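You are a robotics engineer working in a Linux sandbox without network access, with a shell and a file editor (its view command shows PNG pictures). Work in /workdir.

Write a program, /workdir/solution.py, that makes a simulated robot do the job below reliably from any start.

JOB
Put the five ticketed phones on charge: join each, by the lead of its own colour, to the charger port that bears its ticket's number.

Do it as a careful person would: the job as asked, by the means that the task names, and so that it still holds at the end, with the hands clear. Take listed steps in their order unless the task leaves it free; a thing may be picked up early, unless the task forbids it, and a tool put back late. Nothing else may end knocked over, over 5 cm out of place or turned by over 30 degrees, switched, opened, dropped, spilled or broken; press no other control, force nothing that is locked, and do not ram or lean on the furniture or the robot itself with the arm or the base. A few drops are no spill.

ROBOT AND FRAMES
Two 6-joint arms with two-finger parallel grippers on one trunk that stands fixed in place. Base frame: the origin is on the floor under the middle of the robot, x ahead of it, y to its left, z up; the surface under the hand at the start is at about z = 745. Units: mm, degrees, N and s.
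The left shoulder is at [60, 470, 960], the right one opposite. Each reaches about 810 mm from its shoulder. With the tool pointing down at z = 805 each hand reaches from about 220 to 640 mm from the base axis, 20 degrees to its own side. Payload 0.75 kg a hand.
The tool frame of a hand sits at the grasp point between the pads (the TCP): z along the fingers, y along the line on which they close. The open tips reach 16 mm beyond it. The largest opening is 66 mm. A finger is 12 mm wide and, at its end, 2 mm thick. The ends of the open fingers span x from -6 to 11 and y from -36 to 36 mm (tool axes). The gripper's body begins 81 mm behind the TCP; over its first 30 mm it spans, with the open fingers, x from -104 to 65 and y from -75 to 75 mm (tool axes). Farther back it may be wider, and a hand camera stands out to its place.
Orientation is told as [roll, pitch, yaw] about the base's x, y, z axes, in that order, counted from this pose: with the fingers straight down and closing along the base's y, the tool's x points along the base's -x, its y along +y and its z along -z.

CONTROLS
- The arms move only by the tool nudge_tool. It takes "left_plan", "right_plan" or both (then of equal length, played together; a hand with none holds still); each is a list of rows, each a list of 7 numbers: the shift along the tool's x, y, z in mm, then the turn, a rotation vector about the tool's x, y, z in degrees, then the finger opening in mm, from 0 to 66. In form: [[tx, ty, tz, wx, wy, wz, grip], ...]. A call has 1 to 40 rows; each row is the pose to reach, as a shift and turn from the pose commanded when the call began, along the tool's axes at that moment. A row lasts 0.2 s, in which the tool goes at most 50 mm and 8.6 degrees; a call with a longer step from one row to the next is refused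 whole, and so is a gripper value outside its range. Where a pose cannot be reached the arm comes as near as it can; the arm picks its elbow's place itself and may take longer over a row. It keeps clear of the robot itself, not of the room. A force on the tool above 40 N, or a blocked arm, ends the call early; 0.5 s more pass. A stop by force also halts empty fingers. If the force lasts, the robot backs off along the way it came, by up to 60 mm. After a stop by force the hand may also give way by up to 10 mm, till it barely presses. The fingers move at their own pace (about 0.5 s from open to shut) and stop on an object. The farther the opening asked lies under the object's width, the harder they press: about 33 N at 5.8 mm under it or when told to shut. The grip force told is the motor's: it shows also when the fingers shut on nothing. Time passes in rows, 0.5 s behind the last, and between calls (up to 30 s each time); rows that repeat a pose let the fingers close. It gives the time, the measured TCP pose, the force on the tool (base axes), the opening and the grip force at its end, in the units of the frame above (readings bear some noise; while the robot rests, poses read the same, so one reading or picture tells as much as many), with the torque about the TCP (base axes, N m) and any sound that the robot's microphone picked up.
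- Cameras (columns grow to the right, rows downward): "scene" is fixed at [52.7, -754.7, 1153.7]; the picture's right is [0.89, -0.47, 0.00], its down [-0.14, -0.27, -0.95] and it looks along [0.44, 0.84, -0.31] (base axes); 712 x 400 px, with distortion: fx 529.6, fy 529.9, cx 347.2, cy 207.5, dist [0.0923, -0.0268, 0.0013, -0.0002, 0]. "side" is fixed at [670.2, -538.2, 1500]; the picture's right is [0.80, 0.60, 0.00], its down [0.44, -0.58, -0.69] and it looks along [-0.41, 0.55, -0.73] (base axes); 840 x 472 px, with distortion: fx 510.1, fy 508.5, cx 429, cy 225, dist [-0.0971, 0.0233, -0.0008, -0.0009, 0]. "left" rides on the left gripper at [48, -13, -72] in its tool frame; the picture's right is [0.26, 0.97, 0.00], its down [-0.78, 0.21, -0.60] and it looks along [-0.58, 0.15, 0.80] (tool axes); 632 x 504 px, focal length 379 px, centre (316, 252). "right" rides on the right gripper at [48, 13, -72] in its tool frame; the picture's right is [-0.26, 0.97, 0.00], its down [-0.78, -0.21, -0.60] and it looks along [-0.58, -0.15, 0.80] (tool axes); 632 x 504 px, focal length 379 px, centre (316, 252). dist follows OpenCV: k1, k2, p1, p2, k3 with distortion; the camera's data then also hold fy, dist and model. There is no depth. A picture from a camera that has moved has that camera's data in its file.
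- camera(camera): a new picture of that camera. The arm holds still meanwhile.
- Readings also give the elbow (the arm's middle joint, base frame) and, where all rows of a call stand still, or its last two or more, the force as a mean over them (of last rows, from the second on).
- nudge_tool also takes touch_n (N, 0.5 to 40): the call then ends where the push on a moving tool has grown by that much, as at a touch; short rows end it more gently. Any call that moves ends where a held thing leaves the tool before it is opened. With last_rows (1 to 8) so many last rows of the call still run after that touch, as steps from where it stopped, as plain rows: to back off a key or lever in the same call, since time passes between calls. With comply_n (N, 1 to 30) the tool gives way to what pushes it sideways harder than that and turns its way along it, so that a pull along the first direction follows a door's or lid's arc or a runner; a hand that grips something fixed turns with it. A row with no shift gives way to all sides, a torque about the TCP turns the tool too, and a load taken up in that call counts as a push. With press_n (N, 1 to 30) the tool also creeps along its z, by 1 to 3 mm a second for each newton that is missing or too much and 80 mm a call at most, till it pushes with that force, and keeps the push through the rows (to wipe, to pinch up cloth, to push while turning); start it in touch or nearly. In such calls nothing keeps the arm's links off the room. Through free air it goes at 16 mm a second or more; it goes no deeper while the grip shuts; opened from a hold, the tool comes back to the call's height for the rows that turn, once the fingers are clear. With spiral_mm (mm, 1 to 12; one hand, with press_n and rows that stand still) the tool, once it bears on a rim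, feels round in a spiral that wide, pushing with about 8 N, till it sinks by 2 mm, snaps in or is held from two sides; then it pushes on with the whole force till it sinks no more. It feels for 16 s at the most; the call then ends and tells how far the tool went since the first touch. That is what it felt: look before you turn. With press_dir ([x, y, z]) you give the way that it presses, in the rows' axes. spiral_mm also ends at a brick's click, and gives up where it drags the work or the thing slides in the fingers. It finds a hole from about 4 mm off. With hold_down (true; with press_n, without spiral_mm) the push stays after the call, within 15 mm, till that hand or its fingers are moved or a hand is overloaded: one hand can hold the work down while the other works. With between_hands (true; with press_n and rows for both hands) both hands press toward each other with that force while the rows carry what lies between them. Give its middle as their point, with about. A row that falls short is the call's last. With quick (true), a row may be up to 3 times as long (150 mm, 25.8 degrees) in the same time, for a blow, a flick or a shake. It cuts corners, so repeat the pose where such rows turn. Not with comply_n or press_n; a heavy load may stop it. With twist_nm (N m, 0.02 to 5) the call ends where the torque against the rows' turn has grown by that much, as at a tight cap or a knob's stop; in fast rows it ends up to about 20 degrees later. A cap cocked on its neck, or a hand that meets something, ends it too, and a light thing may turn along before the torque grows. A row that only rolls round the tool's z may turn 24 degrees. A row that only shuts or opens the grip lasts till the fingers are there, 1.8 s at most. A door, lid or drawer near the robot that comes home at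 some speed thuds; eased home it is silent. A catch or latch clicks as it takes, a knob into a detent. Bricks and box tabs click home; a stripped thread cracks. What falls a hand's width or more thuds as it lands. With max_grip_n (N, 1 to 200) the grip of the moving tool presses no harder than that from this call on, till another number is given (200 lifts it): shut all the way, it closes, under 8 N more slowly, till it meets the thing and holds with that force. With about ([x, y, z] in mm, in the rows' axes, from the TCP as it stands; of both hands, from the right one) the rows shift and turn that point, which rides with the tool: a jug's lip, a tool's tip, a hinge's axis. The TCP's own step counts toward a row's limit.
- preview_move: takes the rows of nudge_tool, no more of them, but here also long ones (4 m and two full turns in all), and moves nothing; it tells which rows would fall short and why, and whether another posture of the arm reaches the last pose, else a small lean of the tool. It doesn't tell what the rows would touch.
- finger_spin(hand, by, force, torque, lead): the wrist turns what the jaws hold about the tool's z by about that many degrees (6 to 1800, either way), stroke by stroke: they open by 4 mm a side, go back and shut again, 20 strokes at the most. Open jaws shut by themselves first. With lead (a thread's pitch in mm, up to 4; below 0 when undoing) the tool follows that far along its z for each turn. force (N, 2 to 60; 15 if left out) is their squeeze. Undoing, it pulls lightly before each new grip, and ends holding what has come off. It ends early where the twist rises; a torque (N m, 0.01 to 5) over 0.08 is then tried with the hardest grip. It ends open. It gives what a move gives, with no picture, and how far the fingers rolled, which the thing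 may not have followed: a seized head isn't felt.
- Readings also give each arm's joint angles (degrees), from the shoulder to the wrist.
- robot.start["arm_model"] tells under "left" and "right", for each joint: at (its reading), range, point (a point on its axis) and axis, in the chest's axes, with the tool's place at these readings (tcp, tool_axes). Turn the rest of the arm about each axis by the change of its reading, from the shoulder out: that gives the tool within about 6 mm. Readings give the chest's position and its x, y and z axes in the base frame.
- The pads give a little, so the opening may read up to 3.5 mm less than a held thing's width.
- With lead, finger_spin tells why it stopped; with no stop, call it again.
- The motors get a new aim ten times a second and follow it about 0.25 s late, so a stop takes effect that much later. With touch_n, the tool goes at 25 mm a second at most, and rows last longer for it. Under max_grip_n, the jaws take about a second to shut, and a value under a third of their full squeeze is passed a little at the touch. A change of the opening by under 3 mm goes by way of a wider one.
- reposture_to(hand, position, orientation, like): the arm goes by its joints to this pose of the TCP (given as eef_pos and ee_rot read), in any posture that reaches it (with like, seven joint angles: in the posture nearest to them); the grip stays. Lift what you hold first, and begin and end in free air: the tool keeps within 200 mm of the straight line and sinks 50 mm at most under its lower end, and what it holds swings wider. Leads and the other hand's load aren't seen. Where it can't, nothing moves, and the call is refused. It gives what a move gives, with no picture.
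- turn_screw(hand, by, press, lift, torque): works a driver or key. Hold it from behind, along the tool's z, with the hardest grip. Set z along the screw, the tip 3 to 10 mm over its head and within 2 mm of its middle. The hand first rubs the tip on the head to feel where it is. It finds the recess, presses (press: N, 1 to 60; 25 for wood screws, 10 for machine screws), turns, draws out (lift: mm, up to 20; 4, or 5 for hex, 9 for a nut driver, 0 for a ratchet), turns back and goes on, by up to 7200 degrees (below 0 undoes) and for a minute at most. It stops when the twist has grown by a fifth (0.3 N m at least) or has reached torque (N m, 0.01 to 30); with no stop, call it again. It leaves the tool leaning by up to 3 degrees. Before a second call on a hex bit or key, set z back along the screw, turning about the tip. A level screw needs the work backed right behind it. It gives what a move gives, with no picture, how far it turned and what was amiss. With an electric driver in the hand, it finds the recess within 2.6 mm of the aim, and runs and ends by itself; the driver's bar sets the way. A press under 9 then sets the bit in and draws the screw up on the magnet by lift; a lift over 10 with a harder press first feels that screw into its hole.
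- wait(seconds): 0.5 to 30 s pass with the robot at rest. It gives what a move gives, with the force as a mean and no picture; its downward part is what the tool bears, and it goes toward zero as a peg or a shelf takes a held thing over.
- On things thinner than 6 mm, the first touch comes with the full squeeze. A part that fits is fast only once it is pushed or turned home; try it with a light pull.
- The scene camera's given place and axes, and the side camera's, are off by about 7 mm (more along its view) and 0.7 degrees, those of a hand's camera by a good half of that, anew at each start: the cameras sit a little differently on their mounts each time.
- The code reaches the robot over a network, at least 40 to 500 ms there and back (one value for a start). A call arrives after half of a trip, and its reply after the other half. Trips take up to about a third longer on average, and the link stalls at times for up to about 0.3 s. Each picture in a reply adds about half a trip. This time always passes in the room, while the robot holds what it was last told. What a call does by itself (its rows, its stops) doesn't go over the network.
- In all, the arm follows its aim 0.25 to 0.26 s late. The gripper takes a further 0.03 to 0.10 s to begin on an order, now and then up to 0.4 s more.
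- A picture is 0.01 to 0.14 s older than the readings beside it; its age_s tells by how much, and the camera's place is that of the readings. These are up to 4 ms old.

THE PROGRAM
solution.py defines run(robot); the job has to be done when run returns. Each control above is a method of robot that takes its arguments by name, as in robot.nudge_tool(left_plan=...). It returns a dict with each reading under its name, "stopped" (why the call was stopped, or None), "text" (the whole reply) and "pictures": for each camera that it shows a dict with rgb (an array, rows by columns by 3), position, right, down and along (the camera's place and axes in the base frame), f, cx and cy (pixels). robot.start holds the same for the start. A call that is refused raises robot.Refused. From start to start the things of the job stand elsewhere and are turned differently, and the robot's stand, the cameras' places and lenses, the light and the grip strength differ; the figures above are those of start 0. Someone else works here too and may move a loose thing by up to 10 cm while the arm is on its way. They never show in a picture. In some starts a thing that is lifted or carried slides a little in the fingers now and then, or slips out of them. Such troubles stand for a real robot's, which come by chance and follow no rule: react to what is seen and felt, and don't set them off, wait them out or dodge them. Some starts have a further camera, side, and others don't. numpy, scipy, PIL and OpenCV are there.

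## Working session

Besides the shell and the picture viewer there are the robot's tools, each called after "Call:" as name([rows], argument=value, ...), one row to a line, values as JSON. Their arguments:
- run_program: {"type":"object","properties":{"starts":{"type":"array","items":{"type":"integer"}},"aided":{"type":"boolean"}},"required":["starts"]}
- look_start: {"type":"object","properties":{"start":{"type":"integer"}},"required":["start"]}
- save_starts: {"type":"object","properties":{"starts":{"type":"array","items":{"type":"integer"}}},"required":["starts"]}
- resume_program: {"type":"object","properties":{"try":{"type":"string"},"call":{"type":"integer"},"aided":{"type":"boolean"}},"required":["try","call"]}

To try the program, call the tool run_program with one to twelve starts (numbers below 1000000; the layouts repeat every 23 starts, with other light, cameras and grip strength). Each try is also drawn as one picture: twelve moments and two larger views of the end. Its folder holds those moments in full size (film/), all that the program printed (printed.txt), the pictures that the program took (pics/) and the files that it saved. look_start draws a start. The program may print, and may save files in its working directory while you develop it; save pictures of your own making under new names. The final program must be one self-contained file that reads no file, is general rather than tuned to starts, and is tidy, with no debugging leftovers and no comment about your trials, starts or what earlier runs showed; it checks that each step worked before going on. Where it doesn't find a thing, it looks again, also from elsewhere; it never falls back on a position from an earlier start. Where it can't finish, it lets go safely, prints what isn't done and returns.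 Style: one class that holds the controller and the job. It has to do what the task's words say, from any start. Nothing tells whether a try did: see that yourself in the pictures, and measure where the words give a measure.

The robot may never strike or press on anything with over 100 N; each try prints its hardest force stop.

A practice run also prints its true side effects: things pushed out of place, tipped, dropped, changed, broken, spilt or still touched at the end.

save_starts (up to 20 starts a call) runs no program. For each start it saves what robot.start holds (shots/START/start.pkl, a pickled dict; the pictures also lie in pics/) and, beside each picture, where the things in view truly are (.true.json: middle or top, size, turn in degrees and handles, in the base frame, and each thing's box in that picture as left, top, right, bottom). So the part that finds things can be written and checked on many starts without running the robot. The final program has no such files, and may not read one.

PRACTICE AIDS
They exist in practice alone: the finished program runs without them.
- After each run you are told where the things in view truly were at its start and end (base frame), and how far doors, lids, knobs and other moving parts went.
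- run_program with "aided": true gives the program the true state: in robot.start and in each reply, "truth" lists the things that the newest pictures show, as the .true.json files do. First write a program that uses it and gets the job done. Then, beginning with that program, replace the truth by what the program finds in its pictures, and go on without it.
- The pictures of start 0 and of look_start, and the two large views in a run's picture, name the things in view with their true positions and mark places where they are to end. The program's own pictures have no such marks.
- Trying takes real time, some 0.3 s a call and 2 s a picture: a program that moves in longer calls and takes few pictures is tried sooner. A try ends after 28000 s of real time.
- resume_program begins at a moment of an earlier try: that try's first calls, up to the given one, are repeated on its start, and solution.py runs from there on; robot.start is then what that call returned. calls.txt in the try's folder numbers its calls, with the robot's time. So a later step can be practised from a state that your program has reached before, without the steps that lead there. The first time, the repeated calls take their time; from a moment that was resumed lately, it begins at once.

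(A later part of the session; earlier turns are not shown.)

```bash
cd /workdir; cat src/a_head.py src/b_arm.py
```

```text
"""Joins each ticketed phone, by the lead of its colour, to the charger port of its number.

Lengths are in mm. Places are told in the rack's frame: its origin lies on the table under the
middle of the charger's front, x points into the ports, y to the left and z up. A plug's frame
lies where its nose leaves its body, with x along the nose. Poses are 4 x 4 matrices.
"""
import functools
import itertools
from types import SimpleNamespace

import cv2
import numpy as np
from scipy.optimize import linear_sum_assignment
from scipy.spatial.transform import Rotation

DEG = np.pi / 180

# The rack: five phone bays beside a charger with five ports.
BAYS = (-310, -220, -130, 130, 220)
PORTS = (-62, -31, 0, 31, 62)
HOLE_HEIGHT = 40.0
CHARGER = ((1, -80, 0), (108, 80, 67))

# The plugs: the body's length, width and height, the nose's, and the radius of the body's edges.
PLUGS = {
    "large": SimpleNamespace(body=(25.9, 16.7, 8.75), nose=(9.0, 12.0, 4.5), rounding=1.5),
    "small": SimpleNamespace(body=(23.8, 12.2, 7.7), nose=(6.3, 8.3, 2.5), rounding=1.25),
}
SLEEVE, CABLE = 3.3, 2.25  # radii
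GRAZING = 0.12  # a face seen at a flatter angle mirrors the room and loses its colour

# The arms: the joints that move, how far each hangs off its command, and how much of it friction swallows.
JOINTS = [0, 1, 3, 4, 5, 6]
SAG = np.array([0.0, -1.35, -0.45, -0.2, 0.0, 0.1]) * DEG
FRICTION = np.array([0.32, 0.83, 0.5, 0, 0, 0]) * DEG
STIFFNESS = np.array([130, 265, 200, 70, 90, 10]) * 1000.0  # N mm per radian
SMALLEST_STEP = 0.02 * DEG
FINGERTIP = np.array([[9.3, 0, 16.4], [-0.4, 0, 16.4]])
FINGER_HULL = np.r_[FINGERTIP, FINGERTIP + (0, 2, 0), [[22.7, 30.5, -50], [-28.2, 7.6, -60]]]
GRIPPER_BODY = np.array(list(itertools.product((-104, 65), (-75, 75), (-81, -111))))
WRIST, REACH = np.array([0, 0, -200, 1.0]), 588.0  # the wrist in the tool's frame, and how far it gets from the shoulder
PAD_GIVE = 0.7

# What is estimated for each arm, and how far each part may lie off at first.
OFFSETS, MOUNT, RACK, SLACK = slice(0, 6), slice(6, 12), slice(12, 16), slice(16, 22)
SLACK_SPREAD = np.array([0.25 * DEG] * 3 + [0.8] * 3)
FIRST_SPREAD = np.r_[[2.5 * DEG] * 6, [0.3 * DEG] * 3, [3.5] * 3, 25, 90, 5, 1.5 * DEG, SLACK_SPREAD]

# Picture channels in which edges are sought, and the classes of a picture's pixels.
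LOW, HIGH, WARMTH, CHROMA, TINT = range(5)
DARK, GREY, WOOD, PAINT, OTHER = range(5)

# The map of the table has one cell per mm; a cell holds the number of a lead or one of these.
MAP_CORNER, MAP_SHAPE = np.array([-430, -600]), (428, 1120)
FREE, UNSEEN = 5, 6

TRAVEL_HEIGHT, NEAR_LOOK, WIDE_LOOK = 105.0, 125.0, 230.0
SLACK_SPAN = 330.0  # the two ends of a lead may lie this far apart without one dragging the other
TOPPLING = 40 * DEG  # a plug on its narrow side falls flat when it is let go at this roll
ROUNDS, TURNS_PER_ROUND = 3, 7

# How a plug may have shifted in the fingers: roll, pitch (degrees), along and up.
HELD_GUESSES = ((0, 0, 0, 0), (0, 0, -5, 0), (0, 0, 5, 0), (0, 0, 0, -4), (0, -15, 0, 0), (0, 15, 0, 0), (20, 0, 0, 0),
                (-20, 0, 0, 0), (0, 0, 0, 4), (0, -35, 0, 0), (0, 35, 0, 0), (0, -15, -6, -4), (0, 15, -6, -4))

# Where a nose is tried in turn, to the left of its hole's middle and above it.
FEELING = ((0, 0), (0, 0), (0, -0.8), (0, 0.8), (0.8, 0), (-0.8, 0))
ENTERED = 2.8  # a nose that has got this deep is in its hole
PUSH_FEELING, PUSH_HOME = 9.0, 24.0  # newtons


def frame(turn=(0, 0, 0), shift=(0, 0, 0)):
    """The pose of a rotation vector (radians) and a shift."""
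    pose = np.eye(4)
    pose[:3, :3] = cv2.Rodrigues(np.array(turn, float))[0]
    pose[:3, 3] = shift
    return pose


def twist(pose):
    """A pose's rotation vector and shift, in one row."""
    return np.r_[Rotation.from_matrix(pose[:3, :3]).as_rotvec(), pose[:3, 3]]


def nudged(pose, change):
    return pose @ frame(change[:3], change[3:])


def shifted(pose, shift):
    return frame(shift=shift) @ pose


def raised(pose):
    return shifted(pose, (0, 0, max(0, TRAVEL_HEIGHT - pose[2, 3])))


def inverse(pose):
    return np.linalg.inv(pose)


def carry(pose, points):
    return np.asarray(points, float) @ pose[:3, :3].T + pose[:3, 3]


def hand_pose(place, roll=0.0, pitch=0.0, yaw=0.0):
    """A tool pose, with the angles (degrees) counted from the fingers pointing straight down."""
    pose = frame(shift=place)
    pose[:3, :3] = Rotation.from_euler("xyz", [roll, pitch, yaw], degrees=True).as_matrix() * [-1, 1, -1]
    return pose


def heading(pose):
    return np.arctan2(pose[1, 0], pose[0, 0])


def level(pose):
    return frame((0, 0, heading(pose)), pose[:3, 3])


def unit(vectors):
    return vectors / (np.linalg.norm(vectors, axis=-1, keepdims=True) + 1e-9)


def project(view, camera, points):
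    local = (points - camera[:3, 3]) @ camera[:3, :3]
    return local[..., :2] / np.maximum(local[..., 2:], 1.0) * view.focal + view.centre


def sample(image, pixels, outside=0):
    """The image's values at a two-dimensional array of pixels."""
    way = cv2.INTER_NEAREST if image.dtype == np.uint8 else cv2.INTER_LINEAR
    return cv2.remap(image, np.clip(pixels, -9, 9999).astype(np.float32), None, way, borderValue=outside)


def corners(ends, width, height):
    """The corners of a box that lies along the x axis."""
    return np.array(list(itertools.product(ends, (-width / 2, width / 2), (-height / 2, height / 2))))


def fill(image, view, camera, points, value):
    """Paints the pixels that the hull of some points takes up."""
    if ((points - camera[:3, 3]) @ camera[:3, 2]).min() > 15:
        cv2.fillConvexPoly(image, cv2.convexHull(np.int32(np.round(project(view, camera, points)))), value)
    return image


def blocked(eye, points, low, high):
    """Which points a box hides from the eye."""
    rays = points - eye
    rays[np.abs(rays) < 1e-6] = 1e-6
    near, far = (np.array(low) - eye) / rays, (np.array(high) - eye) / rays
    enter, leave = np.minimum(near, far).max(1), np.maximum(near, far).min(1)
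    return (enter < leave) & (enter < 0.999) & (leave > 0)


def slope(function, at, steps):
    """A function's value and its derivatives."""
    value = function(at)
    return value, np.array([(function(at + step) - value) / step.sum() for step in np.diag(steps)]).T


def edges_of(segments):
    """Points along straight edges.

    A segment is: its two ends, the side on which the channel's value is higher, the normal of the
    face that must be in sight, the channel, the number of points and the radius of its rounding.
    """
    rows = []
    for start, end, higher, face, channel, count, radius in segments:
        start, span = np.array(start, float), np.subtract(end, start)
        rows += [(start + span * (k + 0.5) / count, unit(span), higher, face, channel, radius) for k in range(count)]
    names = ("point", "tangent", "higher", "face", "channel", "radius")
    return SimpleNamespace(**{name: np.array(column) for name, column in zip(names, zip(*rows))})


def rack_edges(eye, taken):
    """The rack's sharp edges as seen from the eye, without the holes in which a plug sits."""
    front, up, segments = (-1, 0, 0), (0, 0, 1), []

    def rectangle(middle, first, second, face, sign, channel, counts):
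        middle, first, second = np.array([middle, first, second], float)
        for (along, across), count in zip(((first, second), (second, first)), counts):
            for side in (middle - across, middle + across):
                higher = sign * unit(side - middle)
                segments.append((side - 0.7 * along, side + 0.7 * along, higher, face, channel, count, 0))

    def closely(y):
        return (8, 6) if np.linalg.norm(eye - (0, y, HOLE_HEIGHT)) < 160 else (4, 2)

    for y in set(PORTS) - taken:
        rectangle((0, y, HOLE_HEIGHT), (0, 6.74, 0), (0, 0, 2.94), front, 1, LOW, closely(y))
    for y in set(BAYS) - taken:
        rectangle((0, y, HOLE_HEIGHT), (0, 4.64, 0), (0, 0, 1.64), front, 1, HIGH, closely(y))
    for y in BAYS:
        rectangle((41.4, y, 47), (0, 21.22, 0), (23.33, 0, 0), up, -1, LOW, (5, 5))
    for y, side in itertools.product(BAYS, (-1, 1)):
        segments.append(((4.16, y + side * 10, 36.97), (4.16, y + side * 30, 36.97), (1, 0, 1), front, CHROMA, 4, 2.9))
        if y + side * 90 in BAYS:
            gap = y + side * 42.32
            segments.append(((4.54, gap, 17), (4.54, gap, 31), (0, -side, 0), front, HIGH, 3, 0))
    for side in (-1, 1):
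        if eye[1] * side < 78:
            y = side * 79.93
            segments.append(((3.2, y, 19), (3.2, y, 45), (0, -side, 0), front, LOW, 5, 3.1))
            segments.append(((10, y, 66.85), (100, y, 66.85), (0, -side, 0), up, LOW, 6, 3.1))
    segments.append(((3.06, -76, 15.7), (3.06, 76, 15.7), (1, 0, 1), front, LOW, 16, 3.1))
    segments.append(((106.9, -76, 66.85), (106.9, 76, 66.85), (-1, 0, -1), up, LOW, 8, 3.1))
    segments.append(((0.67, -350, 0.48), (0.67, 260, 0.48), (1, 0, 1), front, WARMTH, 60, 0))
    edges = edges_of(segments)
    edges.shown = (np.sum(unit(eye - edges.point) * edges.face, 1) > 0.15) & ~blocked(eye, edges.point, *CHARGER)
    return edges


def rack_patches():
    """Points on the rack's faces, and the class of colour that each shows."""
    patches = []
    for y in BAYS:
        patches += [(x, y + side, 47, PAINT) for x in (8, 75, 95) for side in (-25, 0, 25)]
        patches += [(x, y + side, 47, PAINT) for x in (22, 40, 58) for side in (-29, 29)]
        patches += [(x, y + side, 47, GREY) for x in (22, 40, 58) for side in (-17, 17)]
        for z, kind in ((40, PAINT), (27, WOOD), (15, WOOD)):
            patches += [(0, y + side, z, kind) for side in (-25, -12, 12, 25)]
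    for y in np.linspace(-77, 77, 11):
        patches += [(1, y, 18, GREY), (1, y, 29, GREY), (100, y, 68, GREY), (45, y, 68, GREY)]
    for y in PORTS:
        patches += [(0, y + side, 40, DARK if abs(side) < 5 else GREY) for side in (-11, -4, 0, 4, 11)]
    for y in np.linspace(-340, 250, 40):
        patches += [(-1, y, 5, WOOD), (-7, y, 0, GREY)]
    patches = np.array(patches)
    return patches[:, :3], patches[:, 3].astype(int)


def finger_edges(width):
    """The outline of the open fingers, in the tool's frame."""
    segments = []
    for side in (-1, 1):
        for start, end, higher, count in (((7.8, 0.03, 16.49), (1.2, -0.1, 16.2), (0, -1, 0.3), 8),
                                          ((-2.72, 0.54, 10), (-17.28, 4.59, -30), (-1, -1, 0), 16),
                                          ((10.15, 3.89, 12), (15.05, 14.35, -12.3), (1, 0.3, 0.8), 16)):
            start, end = np.add([start, end], (0, width / 2, 0)) * (1, side, 1)
            segments.append((start, end, np.multiply(higher, (1, side, 1)), (0, 0, 0), HIGH, count, 0))
    edges = edges_of(segments)
    edges.shown = np.ones(len(edges.point), bool)
    return edges


def plug_edges(eye, size, in_hand=None):
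    """The outline of a plug's coloured body as seen from the eye, in the plug's frame."""
    length, nose = size.body[0], np.array(size.nose)
    middle, half = np.array([-length / 2, 0, 0]), np.array(size.body) / 2 - size.rounding
    segments = []
    for along, first, second in ((0, 1, 2), (1, 2, 0), (2, 0, 1)):
        span = np.eye(3)[along] * half[along]
        for signs in itertools.product((-1, 1), repeat=2):
            out = np.zeros(3)
            out[[first, second]] = signs
            corner = middle + out * half
            facing = unit(eye - corner) * out - GRAZING
            if facing[first] * facing[second] < 0:
                segments.append((corner - span, corner + span, -out, out, TINT, int(half[along] * 1.2), size.rounding))
    edges = edges_of(segments)
    rim = edges.point + unit(edges.face) * size.rounding
    edges.shown = ~blocked(eye, rim, nose * (0, -0.55, -0.55), nose * (1, 0.55, 0.55))
    beyond = rim + unit(rim - eye) * 30
    edges.shown &= ~blocked(eye, beyond, (-length - 30, -SLEEVE, -SLEEVE), (-length, SLEEVE, SLEEVE))
    if in_hand is not None:
        for side in (-1, 1):
            inner, outer = side * (size.body[1] / 2 + 0.1), side * 30
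            edges.shown &= ~blocked(carry(in_hand, eye), carry(in_hand, rim), (-6, inner, -60), (12, outer, 17))
    return edges


def on_edge(size):
    """The size of a plug that lies on its narrow side."""
    body, nose = (tuple(np.array(box)[[0, 2, 1]]) for box in (size.body, size.nose))
    return SimpleNamespace(body=body, nose=nose, rounding=size.rounding)


def plug_stencil(size):
    """Points just inside and outside a lying plug, their outward directions, and weights for its colour there."""
    half_length, half_width = size.body[0] / 2, size.body[1] / 2
    along, across = np.linspace(2 - half_length, half_length - 2, 7), np.linspace(1.5 - half_width, half_width - 1.5, 4)
    groups = (([(x, side * (half_width - 1.3), 0, side) for x in along for side in (-1, 1)], 0.2),
              ([(side * (half_length - 1.8), y, side, 0) for y in across for side in (-1, 1)], 0.12),
              ([(x, 0, 0, 0) for x in along], 0.1),
              ([(x, side * (half_width + 1.8), 0, side) for x in along for side in (-1, 1)], -0.2),
              ([(half_length + x, y, 1, 0) for x in (1.8, 4, 7) for y in (-3, -1, 1, 3)], -0.18),
              ([(-half_length - x, side * 5.5, -1, 0) for x in (2, 5) for side in (-1, 1)], -0.08),
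              ([(-half_length - x, 0, -1, 0) for x in (2, 4, 7, 10)], 0.12))
    rows = np.array([(*row, weight / len(group)) for group, weight in groups for row in group])
    return rows[:, :2], rows[:, 2:4], rows[:, 4]


def cells(points):
    """Points on the table as pixels of its map."""
    return (np.asarray(points)[..., :2] - MAP_CORNER)[..., ::-1]


def middle_of(plug_pose):
    return carry(plug_pose, (-12, 0, 0))


def apart(plug_pose, other):
    return np.hypot(*(middle_of(plug_pose) - middle_of(other))[:2])


def lies_flat(size):
    return size.body[1] > size.body[2]


def nose_tip(plug):
    """The tip of a held plug's nose, in the tool's frame."""
    return carry(plug.in_hand, (plug.size.nose[0], 0, 0))


def seat_of(plug, gap=None):
    """A plug's pose in its hole, or with the tip of its nose that far before it."""
    return frame(shift=(0 if gap is None else -gap - plug.size.nose[0], plug.hole, HOLE_HEIGHT))


def grip_on(height, lean, behind, reverse=False):
    """The tool's pose in the frame of a lying thing of that height, with the pads that far behind its origin."""
    pose = hand_pose((0, 0, 0), pitch=lean, yaw=180 * reverse)
    pose[2, 3] = min(2.0, height - 4) - height / 2 - carry(pose, FINGERTIP)[:, 2].min()
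    pad = carry(pose, (4, 0, 0))
    pose[0, 3] = -behind - pad[0] - pose[0, 2] * (1.5 - pad[2]) / pose[2, 2]
    return pose


def finger_points(opening):
    """Points along the edges of both fingers, in the tool's frame."""
    edges = np.linspace(FINGER_HULL[:4], FINGER_HULL[[4, 5, 4, 5]], 8).reshape(-1, 3) + (0, opening / 2, 0)
    return np.r_[edges, edges * (1, -1, 1)]


def clears_rack(pose, opening):
    points = carry(pose, np.r_[finger_points(opening), GRIPPER_BODY])
    return not np.any((points[:, 0] > -2) & (points[:, 2] < CHARGER[1][2] + 5))


class ChargingJob:
    """The controller of both arms, their sight, and the job."""

    def __init__(self, robot):
        self.robot = robot
        self.arms = [self.new_arm("left", 1), self.new_arm("right", -1)]
        self.random = np.random.default_rng(0)
        self.leads, self.plugs, self.snapped = [], [], False
        self.table = np.full(MAP_SHAPE, UNSEEN, np.uint8)

    # ------------------------------------------------------------------ the arms

    def new_arm(self, name, side):
        start = self.robot.start
        model, chest = start["arm_model"][name], frame(shift=start["chest position"])
        chest[:3, :3] = Rotation.from_matrix(np.transpose(start["chest axes"])).as_matrix()
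        home = frame(shift=model["tcp"])
        home[:3, :3] = Rotation.from_matrix(np.transpose(model["tool_axes"])).as_matrix()
        state = np.zeros(len(FIRST_SPREAD))
        state[RACK] = 525, 80, 745, 0
        arm = SimpleNamespace(
            name=name, side=side, home=chest @ home, rest=np.array(model["at"])[JOINTS] * DEG,
            axes=unit(np.array(model["axis"])[JOINTS]) @ chest[:3, :3].T,
            pivots=carry(chest, np.array(model["point"])[JOINTS]), limits=np.array(model["range"])[JOINTS].T * DEG,
            state=state, covariance=np.diag(FIRST_SPREAD ** 2), white=None, held=None, grip=66.0,
            parked=False, located=False)
        arm.mount = inverse(arm.home) @ self.camera_reading(start["pictures"][name])
        arm.joints = arm.last_seen = arm.rest
        self.take_readings(arm, start)
        arm.command = arm.joints + self.softness(arm, arm.joints)[0]
        return arm

    @staticmethod
    def camera_reading(picture):
        pose = frame(shift=picture["position"])
        pose[:3, :3] = Rotation.from_matrix(np.transpose([picture[k] for k in ("right", "down", "along")])).as_matrix()
        return pose

    @staticmethod
    def forward(arm, joints):
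        """The tool's pose in the base frame, and how it turns and shifts with each joint."""
        pose, axes, pivots = np.eye(4), [], []
        for axis, pivot, angle in zip(arm.axes, arm.pivots, joints - arm.rest):
            axes.append(pose[:3, :3] @ axis)
            pivots.append(carry(pose, pivot))
            turn = frame(axis * angle)
            turn[:3, 3] = pivot - turn[:3, :3] @ pivot
            pose = pose @ turn
        pose = pose @ arm.home
        return pose, np.c_[axes, np.cross(axes, pose[:3, 3] - pivots)].T

    def backward(self, arm, goal, joints):
        """The joint angles near the given ones that put the tool at a pose in the base frame, and the miss."""
        weights = np.array([200, 200, 200, 1, 1, 1])
        for _ in range(40):
            pose, jacobian = self.forward(arm, joints)
            miss = np.r_[twist(goal @ inverse(pose))[:3], goal[:3, 3] - pose[:3, 3]] * weights
            if np.abs(miss).max() < 0.01:
                break
            jacobian = jacobian * weights[:, None]
            step = np.linalg.solve(jacobian.T @ jacobian + 20 * np.eye(6), jacobian.T @ miss)
            joints = joints + step / max(1, np.abs(step).max() / 0.3)
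        return joints, np.linalg.norm(miss)

    def take_readings(self, arm, reply):
        reading = hand_pose(reply[arm.name + "_eef_pos"], *reply[arm.name + "_ee_rot"])
        arm.joints = self.backward(arm, reading, np.array(reply[arm.name + "_joint angles"])[JOINTS] * DEG)[0]
        arm.width = reply[arm.name + "_gripper_width"]
        arm.force, arm.torque = np.array(reply[arm.name + "_wrist_force"]), np.array(reply[arm.name + "_torque"])

    @staticmethod
    def rack(state):
        """The rack's pose in the base frame."""
        return frame((0, 0, state[RACK][3]), state[RACK][:3])

    def tool(self, arm, state=None):
        """Where the tool truly is."""
        state = arm.state if state is None else state
        return nudged(inverse(self.rack(state)) @ self.forward(arm, arm.joints + state[OFFSETS])[0], state[SLACK])

    def mount(self, arm, state=None):
        """Where the camera truly sits on the tool."""
        return nudged(arm.mount, (arm.state if state is None else state)[MOUNT])

    def camera(self, arm, state=None):
        return self.tool(arm, state) @ self.mount(arm, state)

    def joints_for(self, arm, pose, near):
        """The joint readings at which the tool truly has a pose, or None if it is out of reach."""
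        offsets = arm.state[OFFSETS]
        goal = self.rack(arm.state) @ pose @ inverse(nudged(np.eye(4), arm.state[SLACK]))
        joints, miss = self.backward(arm, goal, near + offsets)
        joints = joints - offsets
        inside = np.all((joints > arm.limits[0] + 1.5 * DEG) & (joints < arm.limits[1] - 1.5 * DEG))
        return joints if miss < 0.5 and inside else None

    def route(self, arm, goals, stride, start=None):
        """Joint readings along straight lines through the goals, or None if they leave the arm's reach."""
        here, joints = start or (self.tool(arm), arm.joints)
        path = []
        for goal in goals:
            change = twist(inverse(here) @ goal)
            count = int(max(np.linalg.norm(change[3:]) / stride, np.linalg.norm(change[:3]) / (6 * DEG))) + 1
            for part in np.arange(1, count + 1) / count:
                joints = self.joints_for(arm, nudged(here, change * part), joints)
                if joints is None:
                    return None
                path.append(joints)
            here = goal
        return path

    def softness(self, arm, joints):
        """The sag and the friction of each joint; the shoulder's grow with the arm's reach."""
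        wrist, load = self.forward(arm, joints)[0] @ WRIST, np.ones(6)
        load[1] = np.hypot(*(wrist[:2] - arm.pivots[1][:2])) / 500
        return SAG * load, FRICTION * load

    def move(self, arm, *goals, stride=30.0, grip=None):
        """Takes the tool along straight lines through the goals, and eases it to a halt."""
        path = self.route(arm, goals, stride)
        if path is None:
            raise RuntimeError(f"the {arm.name} hand cannot reach that far")
        if grip is not None:
            arm.grip = float(grip)
        path.insert(0, arm.joints)
        while np.abs(path[-1] - path[-2])[:3].max() > 0.5 * DEG:
            path.insert(-1, 0.45 * path[-2] + 0.55 * path[-1])
        for piece in np.array_split(path[1:], len(path) // 30 + 1):
            self.follow(arm, piece)

    def follow(self, arm, path):
        """Runs through joint readings; each joint is sent beyond its aim by what its friction swallows."""
        before = reached = arm.joints
        play = arm.command - before - self.softness(arm, before)[0]
        commands, way, run = [arm.command], np.zeros(6), np.zeros(6)
        for aim in path:
            step = np.where(np.abs(aim - reached) > SMALLEST_STEP, aim - reached, 0)
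            run = np.where(step * way < 0, 0, run) + np.abs(step)
            reached, way = reached + step, np.where(step != 0, np.sign(step), way)
            sag, friction = self.softness(arm, aim)
            beyond = np.maximum(friction - 0.08 * DEG, way * play) * (FRICTION > 0)
            commands.append(np.where(way != 0, reached + sag + way * beyond, arm.command))
        self.send(arm, commands[1:])
        sag, friction = self.softness(arm, arm.joints)
        went = arm.joints - before
        play = np.clip(commands[-1] - arm.joints - sag, -friction - 0.4 * DEG, friction + 0.4 * DEG)
        sliding = (run > 0.5 * DEG) | (went * way > 0.1 * DEG)
        arm.command = arm.joints + sag + np.where(sliding & (FRICTION > 0), way * friction, play)

    def send(self, arm, commands):
        """Sends the motors through a list of aims, as rows of shifts and turns."""
        poses = [self.forward(arm, command)[0] for command in (arm.command, *commands)]
        rows = []
        for last, pose in zip(poses, poses[1:]):
            change = twist(inverse(last) @ pose)
            count = int(max(np.linalg.norm(change[3:]) / 49, np.linalg.norm(change[:3]) / (8.4 * DEG))) + 1
            for part in np.arange(1, count + 1) / count:
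                row = twist(inverse(poses[0]) @ nudged(last, change * part))
                rows.append([*row[3:].tolist(), *(row[:3] / DEG).tolist(), arm.grip])
        arm.command = commands[-1]
        self.nudge(arm, (rows + rows[-1:])[-40:])

    def leverage(self, arm, point):
        """Where a point that rides with the tool is, and how it shifts with each joint."""
        at, shift = slope(lambda state: carry(self.tool(arm, state), point), arm.state, FIRST_SPREAD * 1e-3)
        return at, shift[:, OFFSETS]

    def trim(self, arm, point, place):
        """A small step of the three large joints that takes a point, which rides with the tool, to a place."""
        at, shift = self.leverage(arm, point)
        step = np.linalg.solve(shift[:, :3], place - at)
        self.follow(arm, [arm.joints + np.r_[step / max(1, np.abs(step).max() / (3 * DEG)), 0, 0, 0]])

    def nudge(self, arm, rows):
        reply = self.robot.nudge_tool(**{arm.name + "_plan": rows})
        for each in self.arms:
            self.take_readings(each, reply)
        self.snapped = self.snapped or "snap" in reply["text"]
        if reply["stopped"]:
            arm.command = arm.joints + self.softness(arm, arm.joints)[0]
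            raise RuntimeError(f"the {arm.name} hand was stopped: {reply['stopped']}")

    def set_grip(self, arm, width):
        arm.grip = float(width)
        self.nudge(arm, [[0, 0, 0, 0, 0, 0, arm.grip]] * 2)

    # ------------------------------------------------------------------ getting about

    def from_base(self, arm, place, **angles):
        return hand_pose(np.subtract(place, arm.state[RACK][:3]), **angles)

    def ready_pose(self, arm):
        return self.from_base(arm, (360, 220 * arm.side, 900))

    def spare_reach(self, arm, poses):
        """About how much farther the arm could stretch than it has to for some poses."""
        wrists = (self.rack(arm.state) @ poses @ WRIST)[..., :3]
        return REACH - np.linalg.norm(wrists - arm.pivots[1], axis=-1)

    def ease(self, arm, pose):
        """How far (degrees) the wrist stays from lying straight on its way down to a pose; 0 if out of reach."""
        if self.spare_reach(arm, pose) < -15:
            return 0
        ready = self.ready_pose(arm)
        path = self.route(arm, (raised(pose), pose), 60, (ready, self.joints_for(arm, ready, arm.rest)))
        return 0 if path is None else max(np.min(path, 0)[4] / DEG, 0)

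    def travel(self, arm, goal, grip=None):
        """Goes up, across and down to a pose, with the other hand out of the way."""
        self.park(self.arms[arm is self.arms[0]])
        arm.parked = False
        ways = [raised(self.tool(arm)), raised(goal), goal]
        path = self.route(arm, ways, 60)
        if path is None or np.min(path, 0)[4] < 5 * DEG:
            ways.insert(1, self.ready_pose(arm))
        self.move(arm, *ways, stride=20 if arm.held else 35, grip=grip)

    def park(self, arm):
        if not arm.parked:
            self.move(arm, raised(self.tool(arm)), self.from_base(arm, (320, 370 * arm.side, 960)), stride=40)
            arm.parked = True
```

```bash
cd /workdir; cat src/c_sight.py src/d_things.py
```

```text
    # ------------------------------------------------------------------ sight

    def new_view(self, arm, picture):
        """A picture with the table's grey made white, split into channels and classes of colour."""
        rgb = cv2.GaussianBlur(np.asarray(picture["rgb"], np.float32), (0, 0), 0.7)
        if arm.white is None:
            high, low = rgb.max(2), rgb.min(2)
            arm.white = np.median(rgb[(high > 70) & (high < 240) & (low > 0.78 * high)], 0)
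        rgb /= arm.white
        hue, saturation, high = cv2.split(cv2.cvtColor(rgb, cv2.COLOR_RGB2HSV))
        chroma = saturation * high
        classes = np.full(hue.shape, OTHER, np.uint8)
        classes[(saturation < 0.15) & (high > 0.55)] = GREY
        classes[(np.abs(hue - 30) < 8) & (saturation > 0.25) & (saturation < 0.62) & (high > 0.25)] = WOOD
        brownish = (hue > 13) & (hue < 60) & ((hue < 38) | (saturation < 0.5))
        classes[(saturation > 0.3) & (high > 0.3) & ~brownish] = PAINT
        classes[(high < 0.5) & (chroma < 0.09)] = DARK
        view = SimpleNamespace(focal=picture["f"], centre=np.array([picture["cx"], picture["cy"]]), hue=hue,
                               channels=[high - chroma, high, (rgb[..., 0] - rgb[..., 2]) * 1.5, chroma, None],
                               classes=classes, size=np.array(hue.shape[::-1]))
        view.covered = self.finger_mask(arm, view)
        return view

    def finger_mask(self, arm, view):
        """The pixels that the hand itself, or the plug in it, takes up."""
        hulls = [(FINGER_HULL + (0, arm.width / 2, 0)) * (1, side, 1) for side in (-1, 1)]
        hulls = [np.int32(project(view, self.mount(arm), hull)) for hull in hulls]
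        mask = cv2.morphologyEx(np.uint8(view.classes == DARK), cv2.MORPH_OPEN, np.ones((25, 25)))
        mask[:max(hull[0, 1] for hull in hulls) + 15] = 0
        for hull in hulls:
            cv2.fillConvexPoly(mask, cv2.convexHull(hull), 1)
        mask = cv2.dilate(mask, np.ones((5, 5)))
        if arm.held:
            (length, width, height), nose = arm.held.size.body, arm.held.size.nose
            for box in (corners((-length - 40, 0), width, height), corners((0, nose[0]), *nose[1:])):
                fill(mask, view, self.mount(arm), carry(arm.held.in_hand, box), 1)
        return mask

    def look(self, arm):
        """Takes a picture, and corrects the arm's estimate by what it shows of the rack."""
        picture = self.robot.camera(camera=arm.name)["pictures"][arm.name]
        arm.joints = self.backward(arm, self.camera_reading(picture) @ inverse(arm.mount), arm.joints)[0]
        view = self.new_view(arm, picture)
        self.age_estimate(arm)
        view.rack_points = self.sight_rack(arm, view)
        view.camera = self.camera(arm)
        return view

    def age_estimate(self, arm):
        """The slack of the joints is the less known, the farther they have moved."""
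        kept = np.ones(len(arm.state))
        kept[SLACK] = 0.97 * np.exp(-np.linalg.norm(arm.joints - arm.last_seen) / (70 * DEG))
        arm.state, arm.last_seen = arm.state * kept, arm.joints
        arm.covariance = arm.covariance * np.outer(kept, kept) + np.diag((1 - kept ** 2) * FIRST_SPREAD ** 2)

    @staticmethod
    def match_edges(view, camera, edges, reach, hidden):
        """Seeks each edge point across its edge; gives the points, where they were found and the edges' normals."""
        outward = unit(np.cross(edges.tangent, edges.point - camera[:3, 3]))
        outward *= -np.sign(np.sum(outward * edges.higher, 1, keepdims=True))
        points = edges.point + outward * edges.radius[:, None]
        pixels = project(view, camera, points)
        normals = unit(project(view, camera, points + edges.tangent) - pixels)[:, ::-1] * (-1, 1)
        normals *= np.sign(np.sum((pixels - project(view, camera, points + outward)) * normals, 1, keepdims=True))
        shown = edges.shown & np.all((pixels > 4) & (pixels < view.size - 5), 1)
        shown &= (points - camera[:3, 3]) @ camera[:3, 2] > 20
        offsets = np.arange(-reach - 1.5, reach + 1.6, 0.5)
        lines = pixels[:, None] + offsets[:, None] * normals[:, None]
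        profiles = np.zeros(lines.shape[:2])
        for channel in set(edges.channel):
            profiles[edges.channel == channel] = sample(view.channels[channel], lines[edges.channel == channel])
        rise, offsets = profiles[:, 4:] - profiles[:, :-4], offsets[3:-3]
        best = np.argmax(rise[:, 1:-1] * (1 - 0.4 * (offsets / reach) ** 2), 1)
        left, peak, right = (rise[np.arange(len(rise)), best + k] for k in range(3))
        fraction = np.clip(0.5 * (left - right) / np.minimum(left - 2 * peak + right, -1e-6), -1, 1)
        hits = pixels + (offsets[best] + 0.5 * fraction)[:, None] * normals
        if hidden is not None:
            shown &= ~sample(hidden, hits[:, None] + np.array([[-2], [0], [2]]) * normals[:, None]).any(1)
        found = shown & (peak > 0.07) & (peak >= np.maximum(left, right))
        return points[found], hits[found], normals[found], shown.sum()

    def fit_edges(self, view, camera_at, edges_from, prior, covariance, guess, reaches, hidden=None):
        """Finds the parameters at which a model's edges lie on those of the picture."""
        information, spread = np.linalg.inv(covariance), np.sqrt(np.diag(covariance))
        result = SimpleNamespace(value=prior, covariance=covariance, agreeing=0, share=0.0)
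        for reach in reaches:
            camera = camera_at(guess)
            points, hits, normals, shown = self.match_edges(view, camera, edges_from(camera[:3, 3]), reach, hidden)
            if len(points) < 8:
                return result
            for _ in range(2):
                misses, jacobian = slope(lambda value: np.sum((project(view, camera_at(value), points) - hits) * normals, 1),
                                         guess, spread * 1e-3)
                scale = 0.5 * reach
                weighted = jacobian.T / (1 + (misses / scale) ** 2) ** 2 / scale ** 2
                system = weighted @ jacobian + information
                guess = guess - np.linalg.solve(system, weighted @ misses + information @ (guess - prior))
        agreeing = np.sum(np.abs(misses) < 1.2)
        return SimpleNamespace(value=guess, covariance=np.linalg.inv(system), agreeing=agreeing, share=agreeing / shown)

    def sight_fingers(self, arm):
        """Finds where the camera sits on the hand, from the outline of the open fingers."""
        view = self.new_view(arm, self.robot.start["pictures"][arm.name])
        view.channels[HIGH] = np.minimum(view.channels[HIGH], 1.0)
        edges, smooth = finger_edges(arm.width), cv2.GaussianBlur(np.minimum(view.channels[HIGH], 0.6), (0, 0), 2)
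        shifts = np.array(list(itertools.product(range(-14, 15), range(-14, 15), range(-12, 13, 3))), float)
        points = edges.point - (shifts @ arm.mount[:3, :3].T)[:, None]
        across = unit(np.cross(edges.tangent, edges.point - arm.mount[:3, 3]))
        across *= np.sign(np.sum(across * edges.higher, 1, keepdims=True))
        contrast = sum(side * sample(smooth, project(view, arm.mount, points + side * across), 0.4) for side in (-1, 1))
        guess = arm.state.copy()
        guess[MOUNT][3:] = shifts[contrast.sum(1).argmax()]
        fit = self.fit_edges(view, lambda state: self.mount(arm, state), lambda eye: edges,
                             arm.state, arm.covariance, guess, (8, 5, 3, 2, 1.5))
        if fit.share > 0.4:
            arm.state, arm.covariance = fit.value, fit.covariance

    def sight_rack(self, arm, view):
        """Corrects the estimate by the rack's edges; gives the number of edge points that agree with it."""
        camera = self.camera(arm)
        _, jacobian = slope(lambda state: twist(inverse(camera) @ self.camera(arm, state)), arm.state, FIRST_SPREAD * 1e-3)
        doubt = jacobian @ arm.covariance @ jacobian.T
        distance = np.hypot(camera[0, 3], camera[2, 3] - HOLE_HEIGHT)
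        blur = view.focal * np.sqrt(np.trace(doubt[:3, :3]) + np.trace(doubt[3:, 3:]) / distance ** 2)
        guess, needed, taken = arm.state, 12, {plug.hole for plug in self.plugs if plug.seated}
        if blur > 15:
            guess = guess + arm.covariance @ jacobian.T @ np.linalg.solve(doubt, self.seek_rack(view, camera, doubt))
            needed = 80
        reaches = [reach for reach in (10, 7, 4, 3, 2, 2) if reach < max(4 * blur, 5)]
        fit = self.fit_edges(view, lambda state: self.camera(arm, state), lambda eye: rack_edges(eye, taken),
                             arm.state, arm.covariance, guess, reaches, view.covered)
        if fit.agreeing < needed or fit.share < 0.45:
            return 0
        arm.state, arm.covariance = fit.value, fit.covariance
        return fit.agreeing

    def seek_rack(self, view, camera, doubt):
        """The change of the camera's pose at which the rack's colours best match the picture."""
        points, kinds = rack_patches()
        local = carry(inverse(camera), points)
        scores = [cv2.GaussianBlur(np.float32((view.classes == kind) * 2.0 - 0.7) * (1 - view.covered), (0, 0), 2)
                  for kind in range(OTHER)]
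        changes = self.random.multivariate_normal(np.zeros(6), doubt, 12000)
        for scatter in (0.3, 0.2, 0.12, 0.07, 0.04, 0.02, 0):
            seen = (local - changes[:, None, 3:]) @ Rotation.from_rotvec(changes[:, :3]).as_matrix()
            pixels = project(view, np.eye(4), seen)
            score = sum(sample(image, pixels[:, kinds == kind]).sum(1) for kind, image in enumerate(scores))
            score -= np.sum(changes @ np.linalg.inv(doubt) * changes, 1)
            best = changes[np.argsort(-score)[:60]]
            spread = np.cov(best.T) * 0.2 + np.diag([0.05] * 3 + [20] * 3) ** 2 * scatter ** 2
            changes = np.r_[best, best.repeat(40, 0) + self.random.multivariate_normal(np.zeros(6), spread, 2400)]
        return best[0]

    # ------------------------------------------------------------------ tickets and plugs

    @staticmethod
    def patch(view, middle, half, shape):
        """The pixels of a level rectangle, or None if the picture does not show all of it."""
        x, y = np.meshgrid(*(np.linspace(h, -h, count) for h, count in zip(half, shape)), indexing="ij")
        pixels = project(view, view.camera, np.dstack([x, y, 0 * x]) + middle)
        hidden = sample(view.covered, pixels, 1).any()
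        return None if hidden or blocked(view.camera[:3, 3], np.array([middle], float), *CHARGER)[0] else pixels

    def read_tickets(self, views):
        """Pairs each phone with the port whose label looks like its ticket's number; False if one is not seen well."""
        def clearest(middle, half, shape):
            seen = [(view, self.patch(view, middle, half, shape)) for view in views if view.rack_points]
            seen = [(view, pixels) for view, pixels in seen if pixels is not None]
            return max(seen, key=lambda pair: np.prod(np.ptp(pair[1], axis=(0, 1))), default=None)

        tickets = [clearest((35.5, y, 47), (16, 12), (33, 25)) for y in BAYS]
        labels = [clearest((17.7, y, 70), (16.6, 13.1), (39, 31)) for y in PORTS]
        cases = [clearest((9, y, 47), (4, 15), (5, 15)) for y in BAYS]
        if any(seen is None for seen in tickets + labels + cases):
            return False
        tickets, labels = ([sample(view.channels[HIGH], pixels) for view, pixels in seen] for seen in (tickets, labels))
        likeness = np.array([[cv2.matchTemplate(label, ticket, cv2.TM_CCOEFF_NORMED).max() for label in labels]
                             for ticket in tickets])
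        bays, ports = linear_sum_assignment(-likeness)
        if likeness[bays, ports].min() < 0.7:
            return False
        for number, (port, (view, pixels)) in enumerate(zip(ports, cases)):
            hues = sample(view.hue, np.round(pixels)) * DEG
            lead = SimpleNamespace(number=number, hue=np.arctan2(np.median(np.sin(hues)), np.median(np.cos(hues))))
            large, small = (SimpleNamespace(lead=lead, kind=kind, hole=hole, size=PLUGS[kind], seated=False, setbacks=0,
                                            pose=frame(shift=(-100, hole, 0)), seen=False, toppled=0, mistakes=[])
                            for kind, hole in (("large", PORTS[port]), ("small", BAYS[number])))
            large.partner, small.partner, lead.plugs = small, large, (large, small)
            self.leads.append(lead)
            self.plugs += [large, small]
        return True

    @staticmethod
    def tint(view, lead, strictness=2):
        """How strongly each pixel shows a lead's colour; without strictness, blurred edges stay where they are."""
        away = view.hue * np.float32(DEG) - np.float32(lead.hue)
        likeness = np.cos(away) - strictness * np.abs(np.sin(away))
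        return 3 * view.channels[CHROMA] * (np.maximum(likeness, 0) if strictness else likeness)

    def chart(self, view):
        """Sorts a picture's pixels by the leads' colours, and draws what it shows of the table into the map."""
        view.labels = np.full(view.hue.shape, FREE, np.uint8)
        for lead in self.leads:
            view.labels[self.tint(view, lead) > 0.67 * (view.channels[HIGH] + 0.2)] = lead.number
        view.labels[view.covered > 0] = UNSEEN
        labels = view.labels.copy()
        for plug in self.plugs:
            if plug.seated:
                fill(labels, view, view.camera, carry(seat_of(plug), corners((-28, 0), 20, 10)), UNSEEN)
        points = np.dstack([*(np.indices(MAP_SHAPE) + MAP_CORNER[:, None, None]), np.full(MAP_SHAPE, 4.0)])
        view.table = sample(labels, project(view, view.camera, points), UNSEEN)
        rays = points - view.camera[:3, 3]
        distance = np.linalg.norm(rays, axis=2)
        view.table[(distance > 450) | (-rays[..., 2] < 0.42 * distance) | (rays @ view.camera[:3, 2] < 20)] = UNSEEN
        self.table = np.where(view.table == UNSEEN, self.table, view.table)
        view.fits = {}

    def plugs_in(self, view, lead):
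        """Where a picture shows, or seems to show, loose plugs of a lead; the likeliest come first."""
        loose = [plug for plug in lead.plugs if not plug.seated]
        own = np.float32(view.table == lead.number)
        evidence = cv2.GaussianBlur(own - (view.table == FREE), (0, 0), 0.8)
        bulk = cv2.GaussianBlur(own, (0, 0), 4.5) - cv2.blur(own, (61, 61))
        view.channels[TINT] = self.tint(view, lead)
        view.hidden = cv2.dilate(np.uint8((view.labels != FREE) & (view.labels != lead.number)), np.ones((3, 3)))
        fits = [self.fit_lying_plug(view, evidence, middle_of(plug.pose)[:2], plug, plug.size, heading(plug.pose))
                for plug in loose if plug.seen]
        for _ in range(7):
            cell = np.unravel_index(bulk.argmax(), MAP_SHAPE)
            if bulk[cell] > 0.33:
                fits += [self.fit_lying_plug(view, evidence, cell + MAP_CORNER, plug, size)
                         for plug in loose for size in (PLUGS[plug.kind], on_edge(PLUGS[plug.kind]))]
                cv2.circle(bulk, np.int32(cell[::-1]), 16, 0, -1)
        fits = sorted(filter(None, fits), key=lambda fit: -fit.merit)
        return [fit for rank, fit in enumerate(fits) if all(apart(fit.pose, other.pose) > 12 for other in fits[:rank])]

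    def spot_plug(self, view, plug, least=0.62):
        """The best fit for a plug in a picture, or None."""
        if plug.lead.number not in view.fits:
            view.fits[plug.lead.number] = self.plugs_in(view, plug.lead)
        return next((fit for fit in view.fits[plug.lead.number] if fit.hole == plug.hole and fit.merit > least), None)

    def fit_lying_plug(self, view, evidence, near, plug, size, known_heading=None):
        """Fits a plug near a place: first a stencil to its colour on the table, then its outline to the picture."""
        points, outward, weights = plug_stencil(size)
        ray = np.r_[near, 4] - view.camera[:3, 3]
        smear = ray[:2] / ray[2] * (size.body[2] / 2 - 0.5)
        if known_heading is None:
            steps, turns = np.arange(-12, 12.1, 1.5), np.arange(0, 360, 7.5) * DEG
        else:
            steps, turns = np.arange(-5, 5.1), known_heading + np.arange(-12, 12.1, 3) * DEG
        shifts = np.array(list(itertools.product(steps, repeat=2))) + near
        turnings = np.array([frame((0, 0, turn))[:2, :2].T for turn in turns])
        turned = points @ turnings + np.sign(outward @ turnings @ smear)[..., None] * smear
        scores = sample(evidence, cells(turned[:, None] + shifts[:, None]).reshape(-1, len(points), 2)) @ weights
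        turn, shift = divmod(scores.argmax(), len(shifts))
        guess = frame((0, 0, turns[turn]), (*shifts[shift], size.body[2] / 2)) @ frame(shift=(size.body[0] / 2, 0, 0))
        rim = carry(guess, list(itertools.product((-30, -12, 4), (-9, 0, 9), (0,))))
        unseen = np.mean(sample(view.table, cells(rim)[None], UNSEEN) == UNSEEN)
        if scores.max() < (0.52 if known_heading is None else 0.35) or unseen > 0.3:
            return None
        reaches = np.maximum(np.array([3, 2, 1.2, 0.8, 0.6]) * view.focal / np.linalg.norm(ray), 2)
        fit = self.fit_edges(view, lambda change: inverse(nudged(guess, change)) @ view.camera,
                             lambda eye: plug_edges(eye, size), np.zeros(6),
                             np.diag([3 * DEG, 3 * DEG, 10 * DEG, 4, 4, 1.5]) ** 2, np.zeros(6), reaches, view.hidden)
        pose = nudged(guess, fit.value) if fit.share > 0.45 else guess
        quality = 0.6 * scores.max() + 0.4 * fit.share
        stayed = plug.seen and apart(pose, plug.pose) < 6 and pose[:3, 0] @ plug.pose[:3, 0] > 0.95
        merit = quality + 0.2 * stayed - 0.04 * (not lies_flat(size)) - plug.seen * min(apart(pose, plug.pose), 150) / 2500
        merit -= 0.1 * sum(apart(pose, mistake) < 10 for mistake in plug.mistakes)
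        return SimpleNamespace(hole=plug.hole, size=size, pose=pose, quality=quality, merit=merit)

    def sight_held_plug(self, arm, view):
        """Finds how the plug sits between the fingers; False if it is not seen there."""
        plug, middle, best = arm.held, frame(shift=(-12, 0, 0)), None
        spread = np.diag([5 * DEG, 12 * DEG, 2 * DEG, 5, 0.4, 4]) ** 2

        def placed(change):
            return nudged(plug.in_hand @ middle, change) @ inverse(middle)

        def fitted(guess, reaches):
            return self.fit_edges(view, lambda change: inverse(placed(change)) @ self.mount(arm),
                                  lambda eye: plug_edges(eye, plug.size, placed(guess)), np.zeros(6), spread, guess, reaches)

        view.channels[TINT] = self.tint(view, plug.lead)
        for roll, pitch, along, up in HELD_GUESSES:
            fit = fitted(np.array([roll * DEG, pitch * DEG, 0, along, 0, up]), (12, 8, 5, 3))
            if best is None or fit.agreeing > best.agreeing:
                best = fit
            if best.share > 0.72:
                break
        if best.share < 0.5:
            return False
        view.channels[TINT] = self.tint(view, plug.lead, 0)
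        plug.in_hand, plug.fit = placed(fitted(best.value, (2, 2, 2)).value), best
        return True

    @staticmethod
    def seen_in_hole(view, plug):
        """Whether a picture shows a plug's colour where its back stands out of its hole."""
        back = carry(seat_of(plug), [[(x, y, 4) for x in (-21, -18, -15, -12) for y in (-4, 0, 4)]])
        return np.mean(sample(view.labels, project(view, view.camera, back), UNSEEN) == plug.lead.number) > 0.7
```

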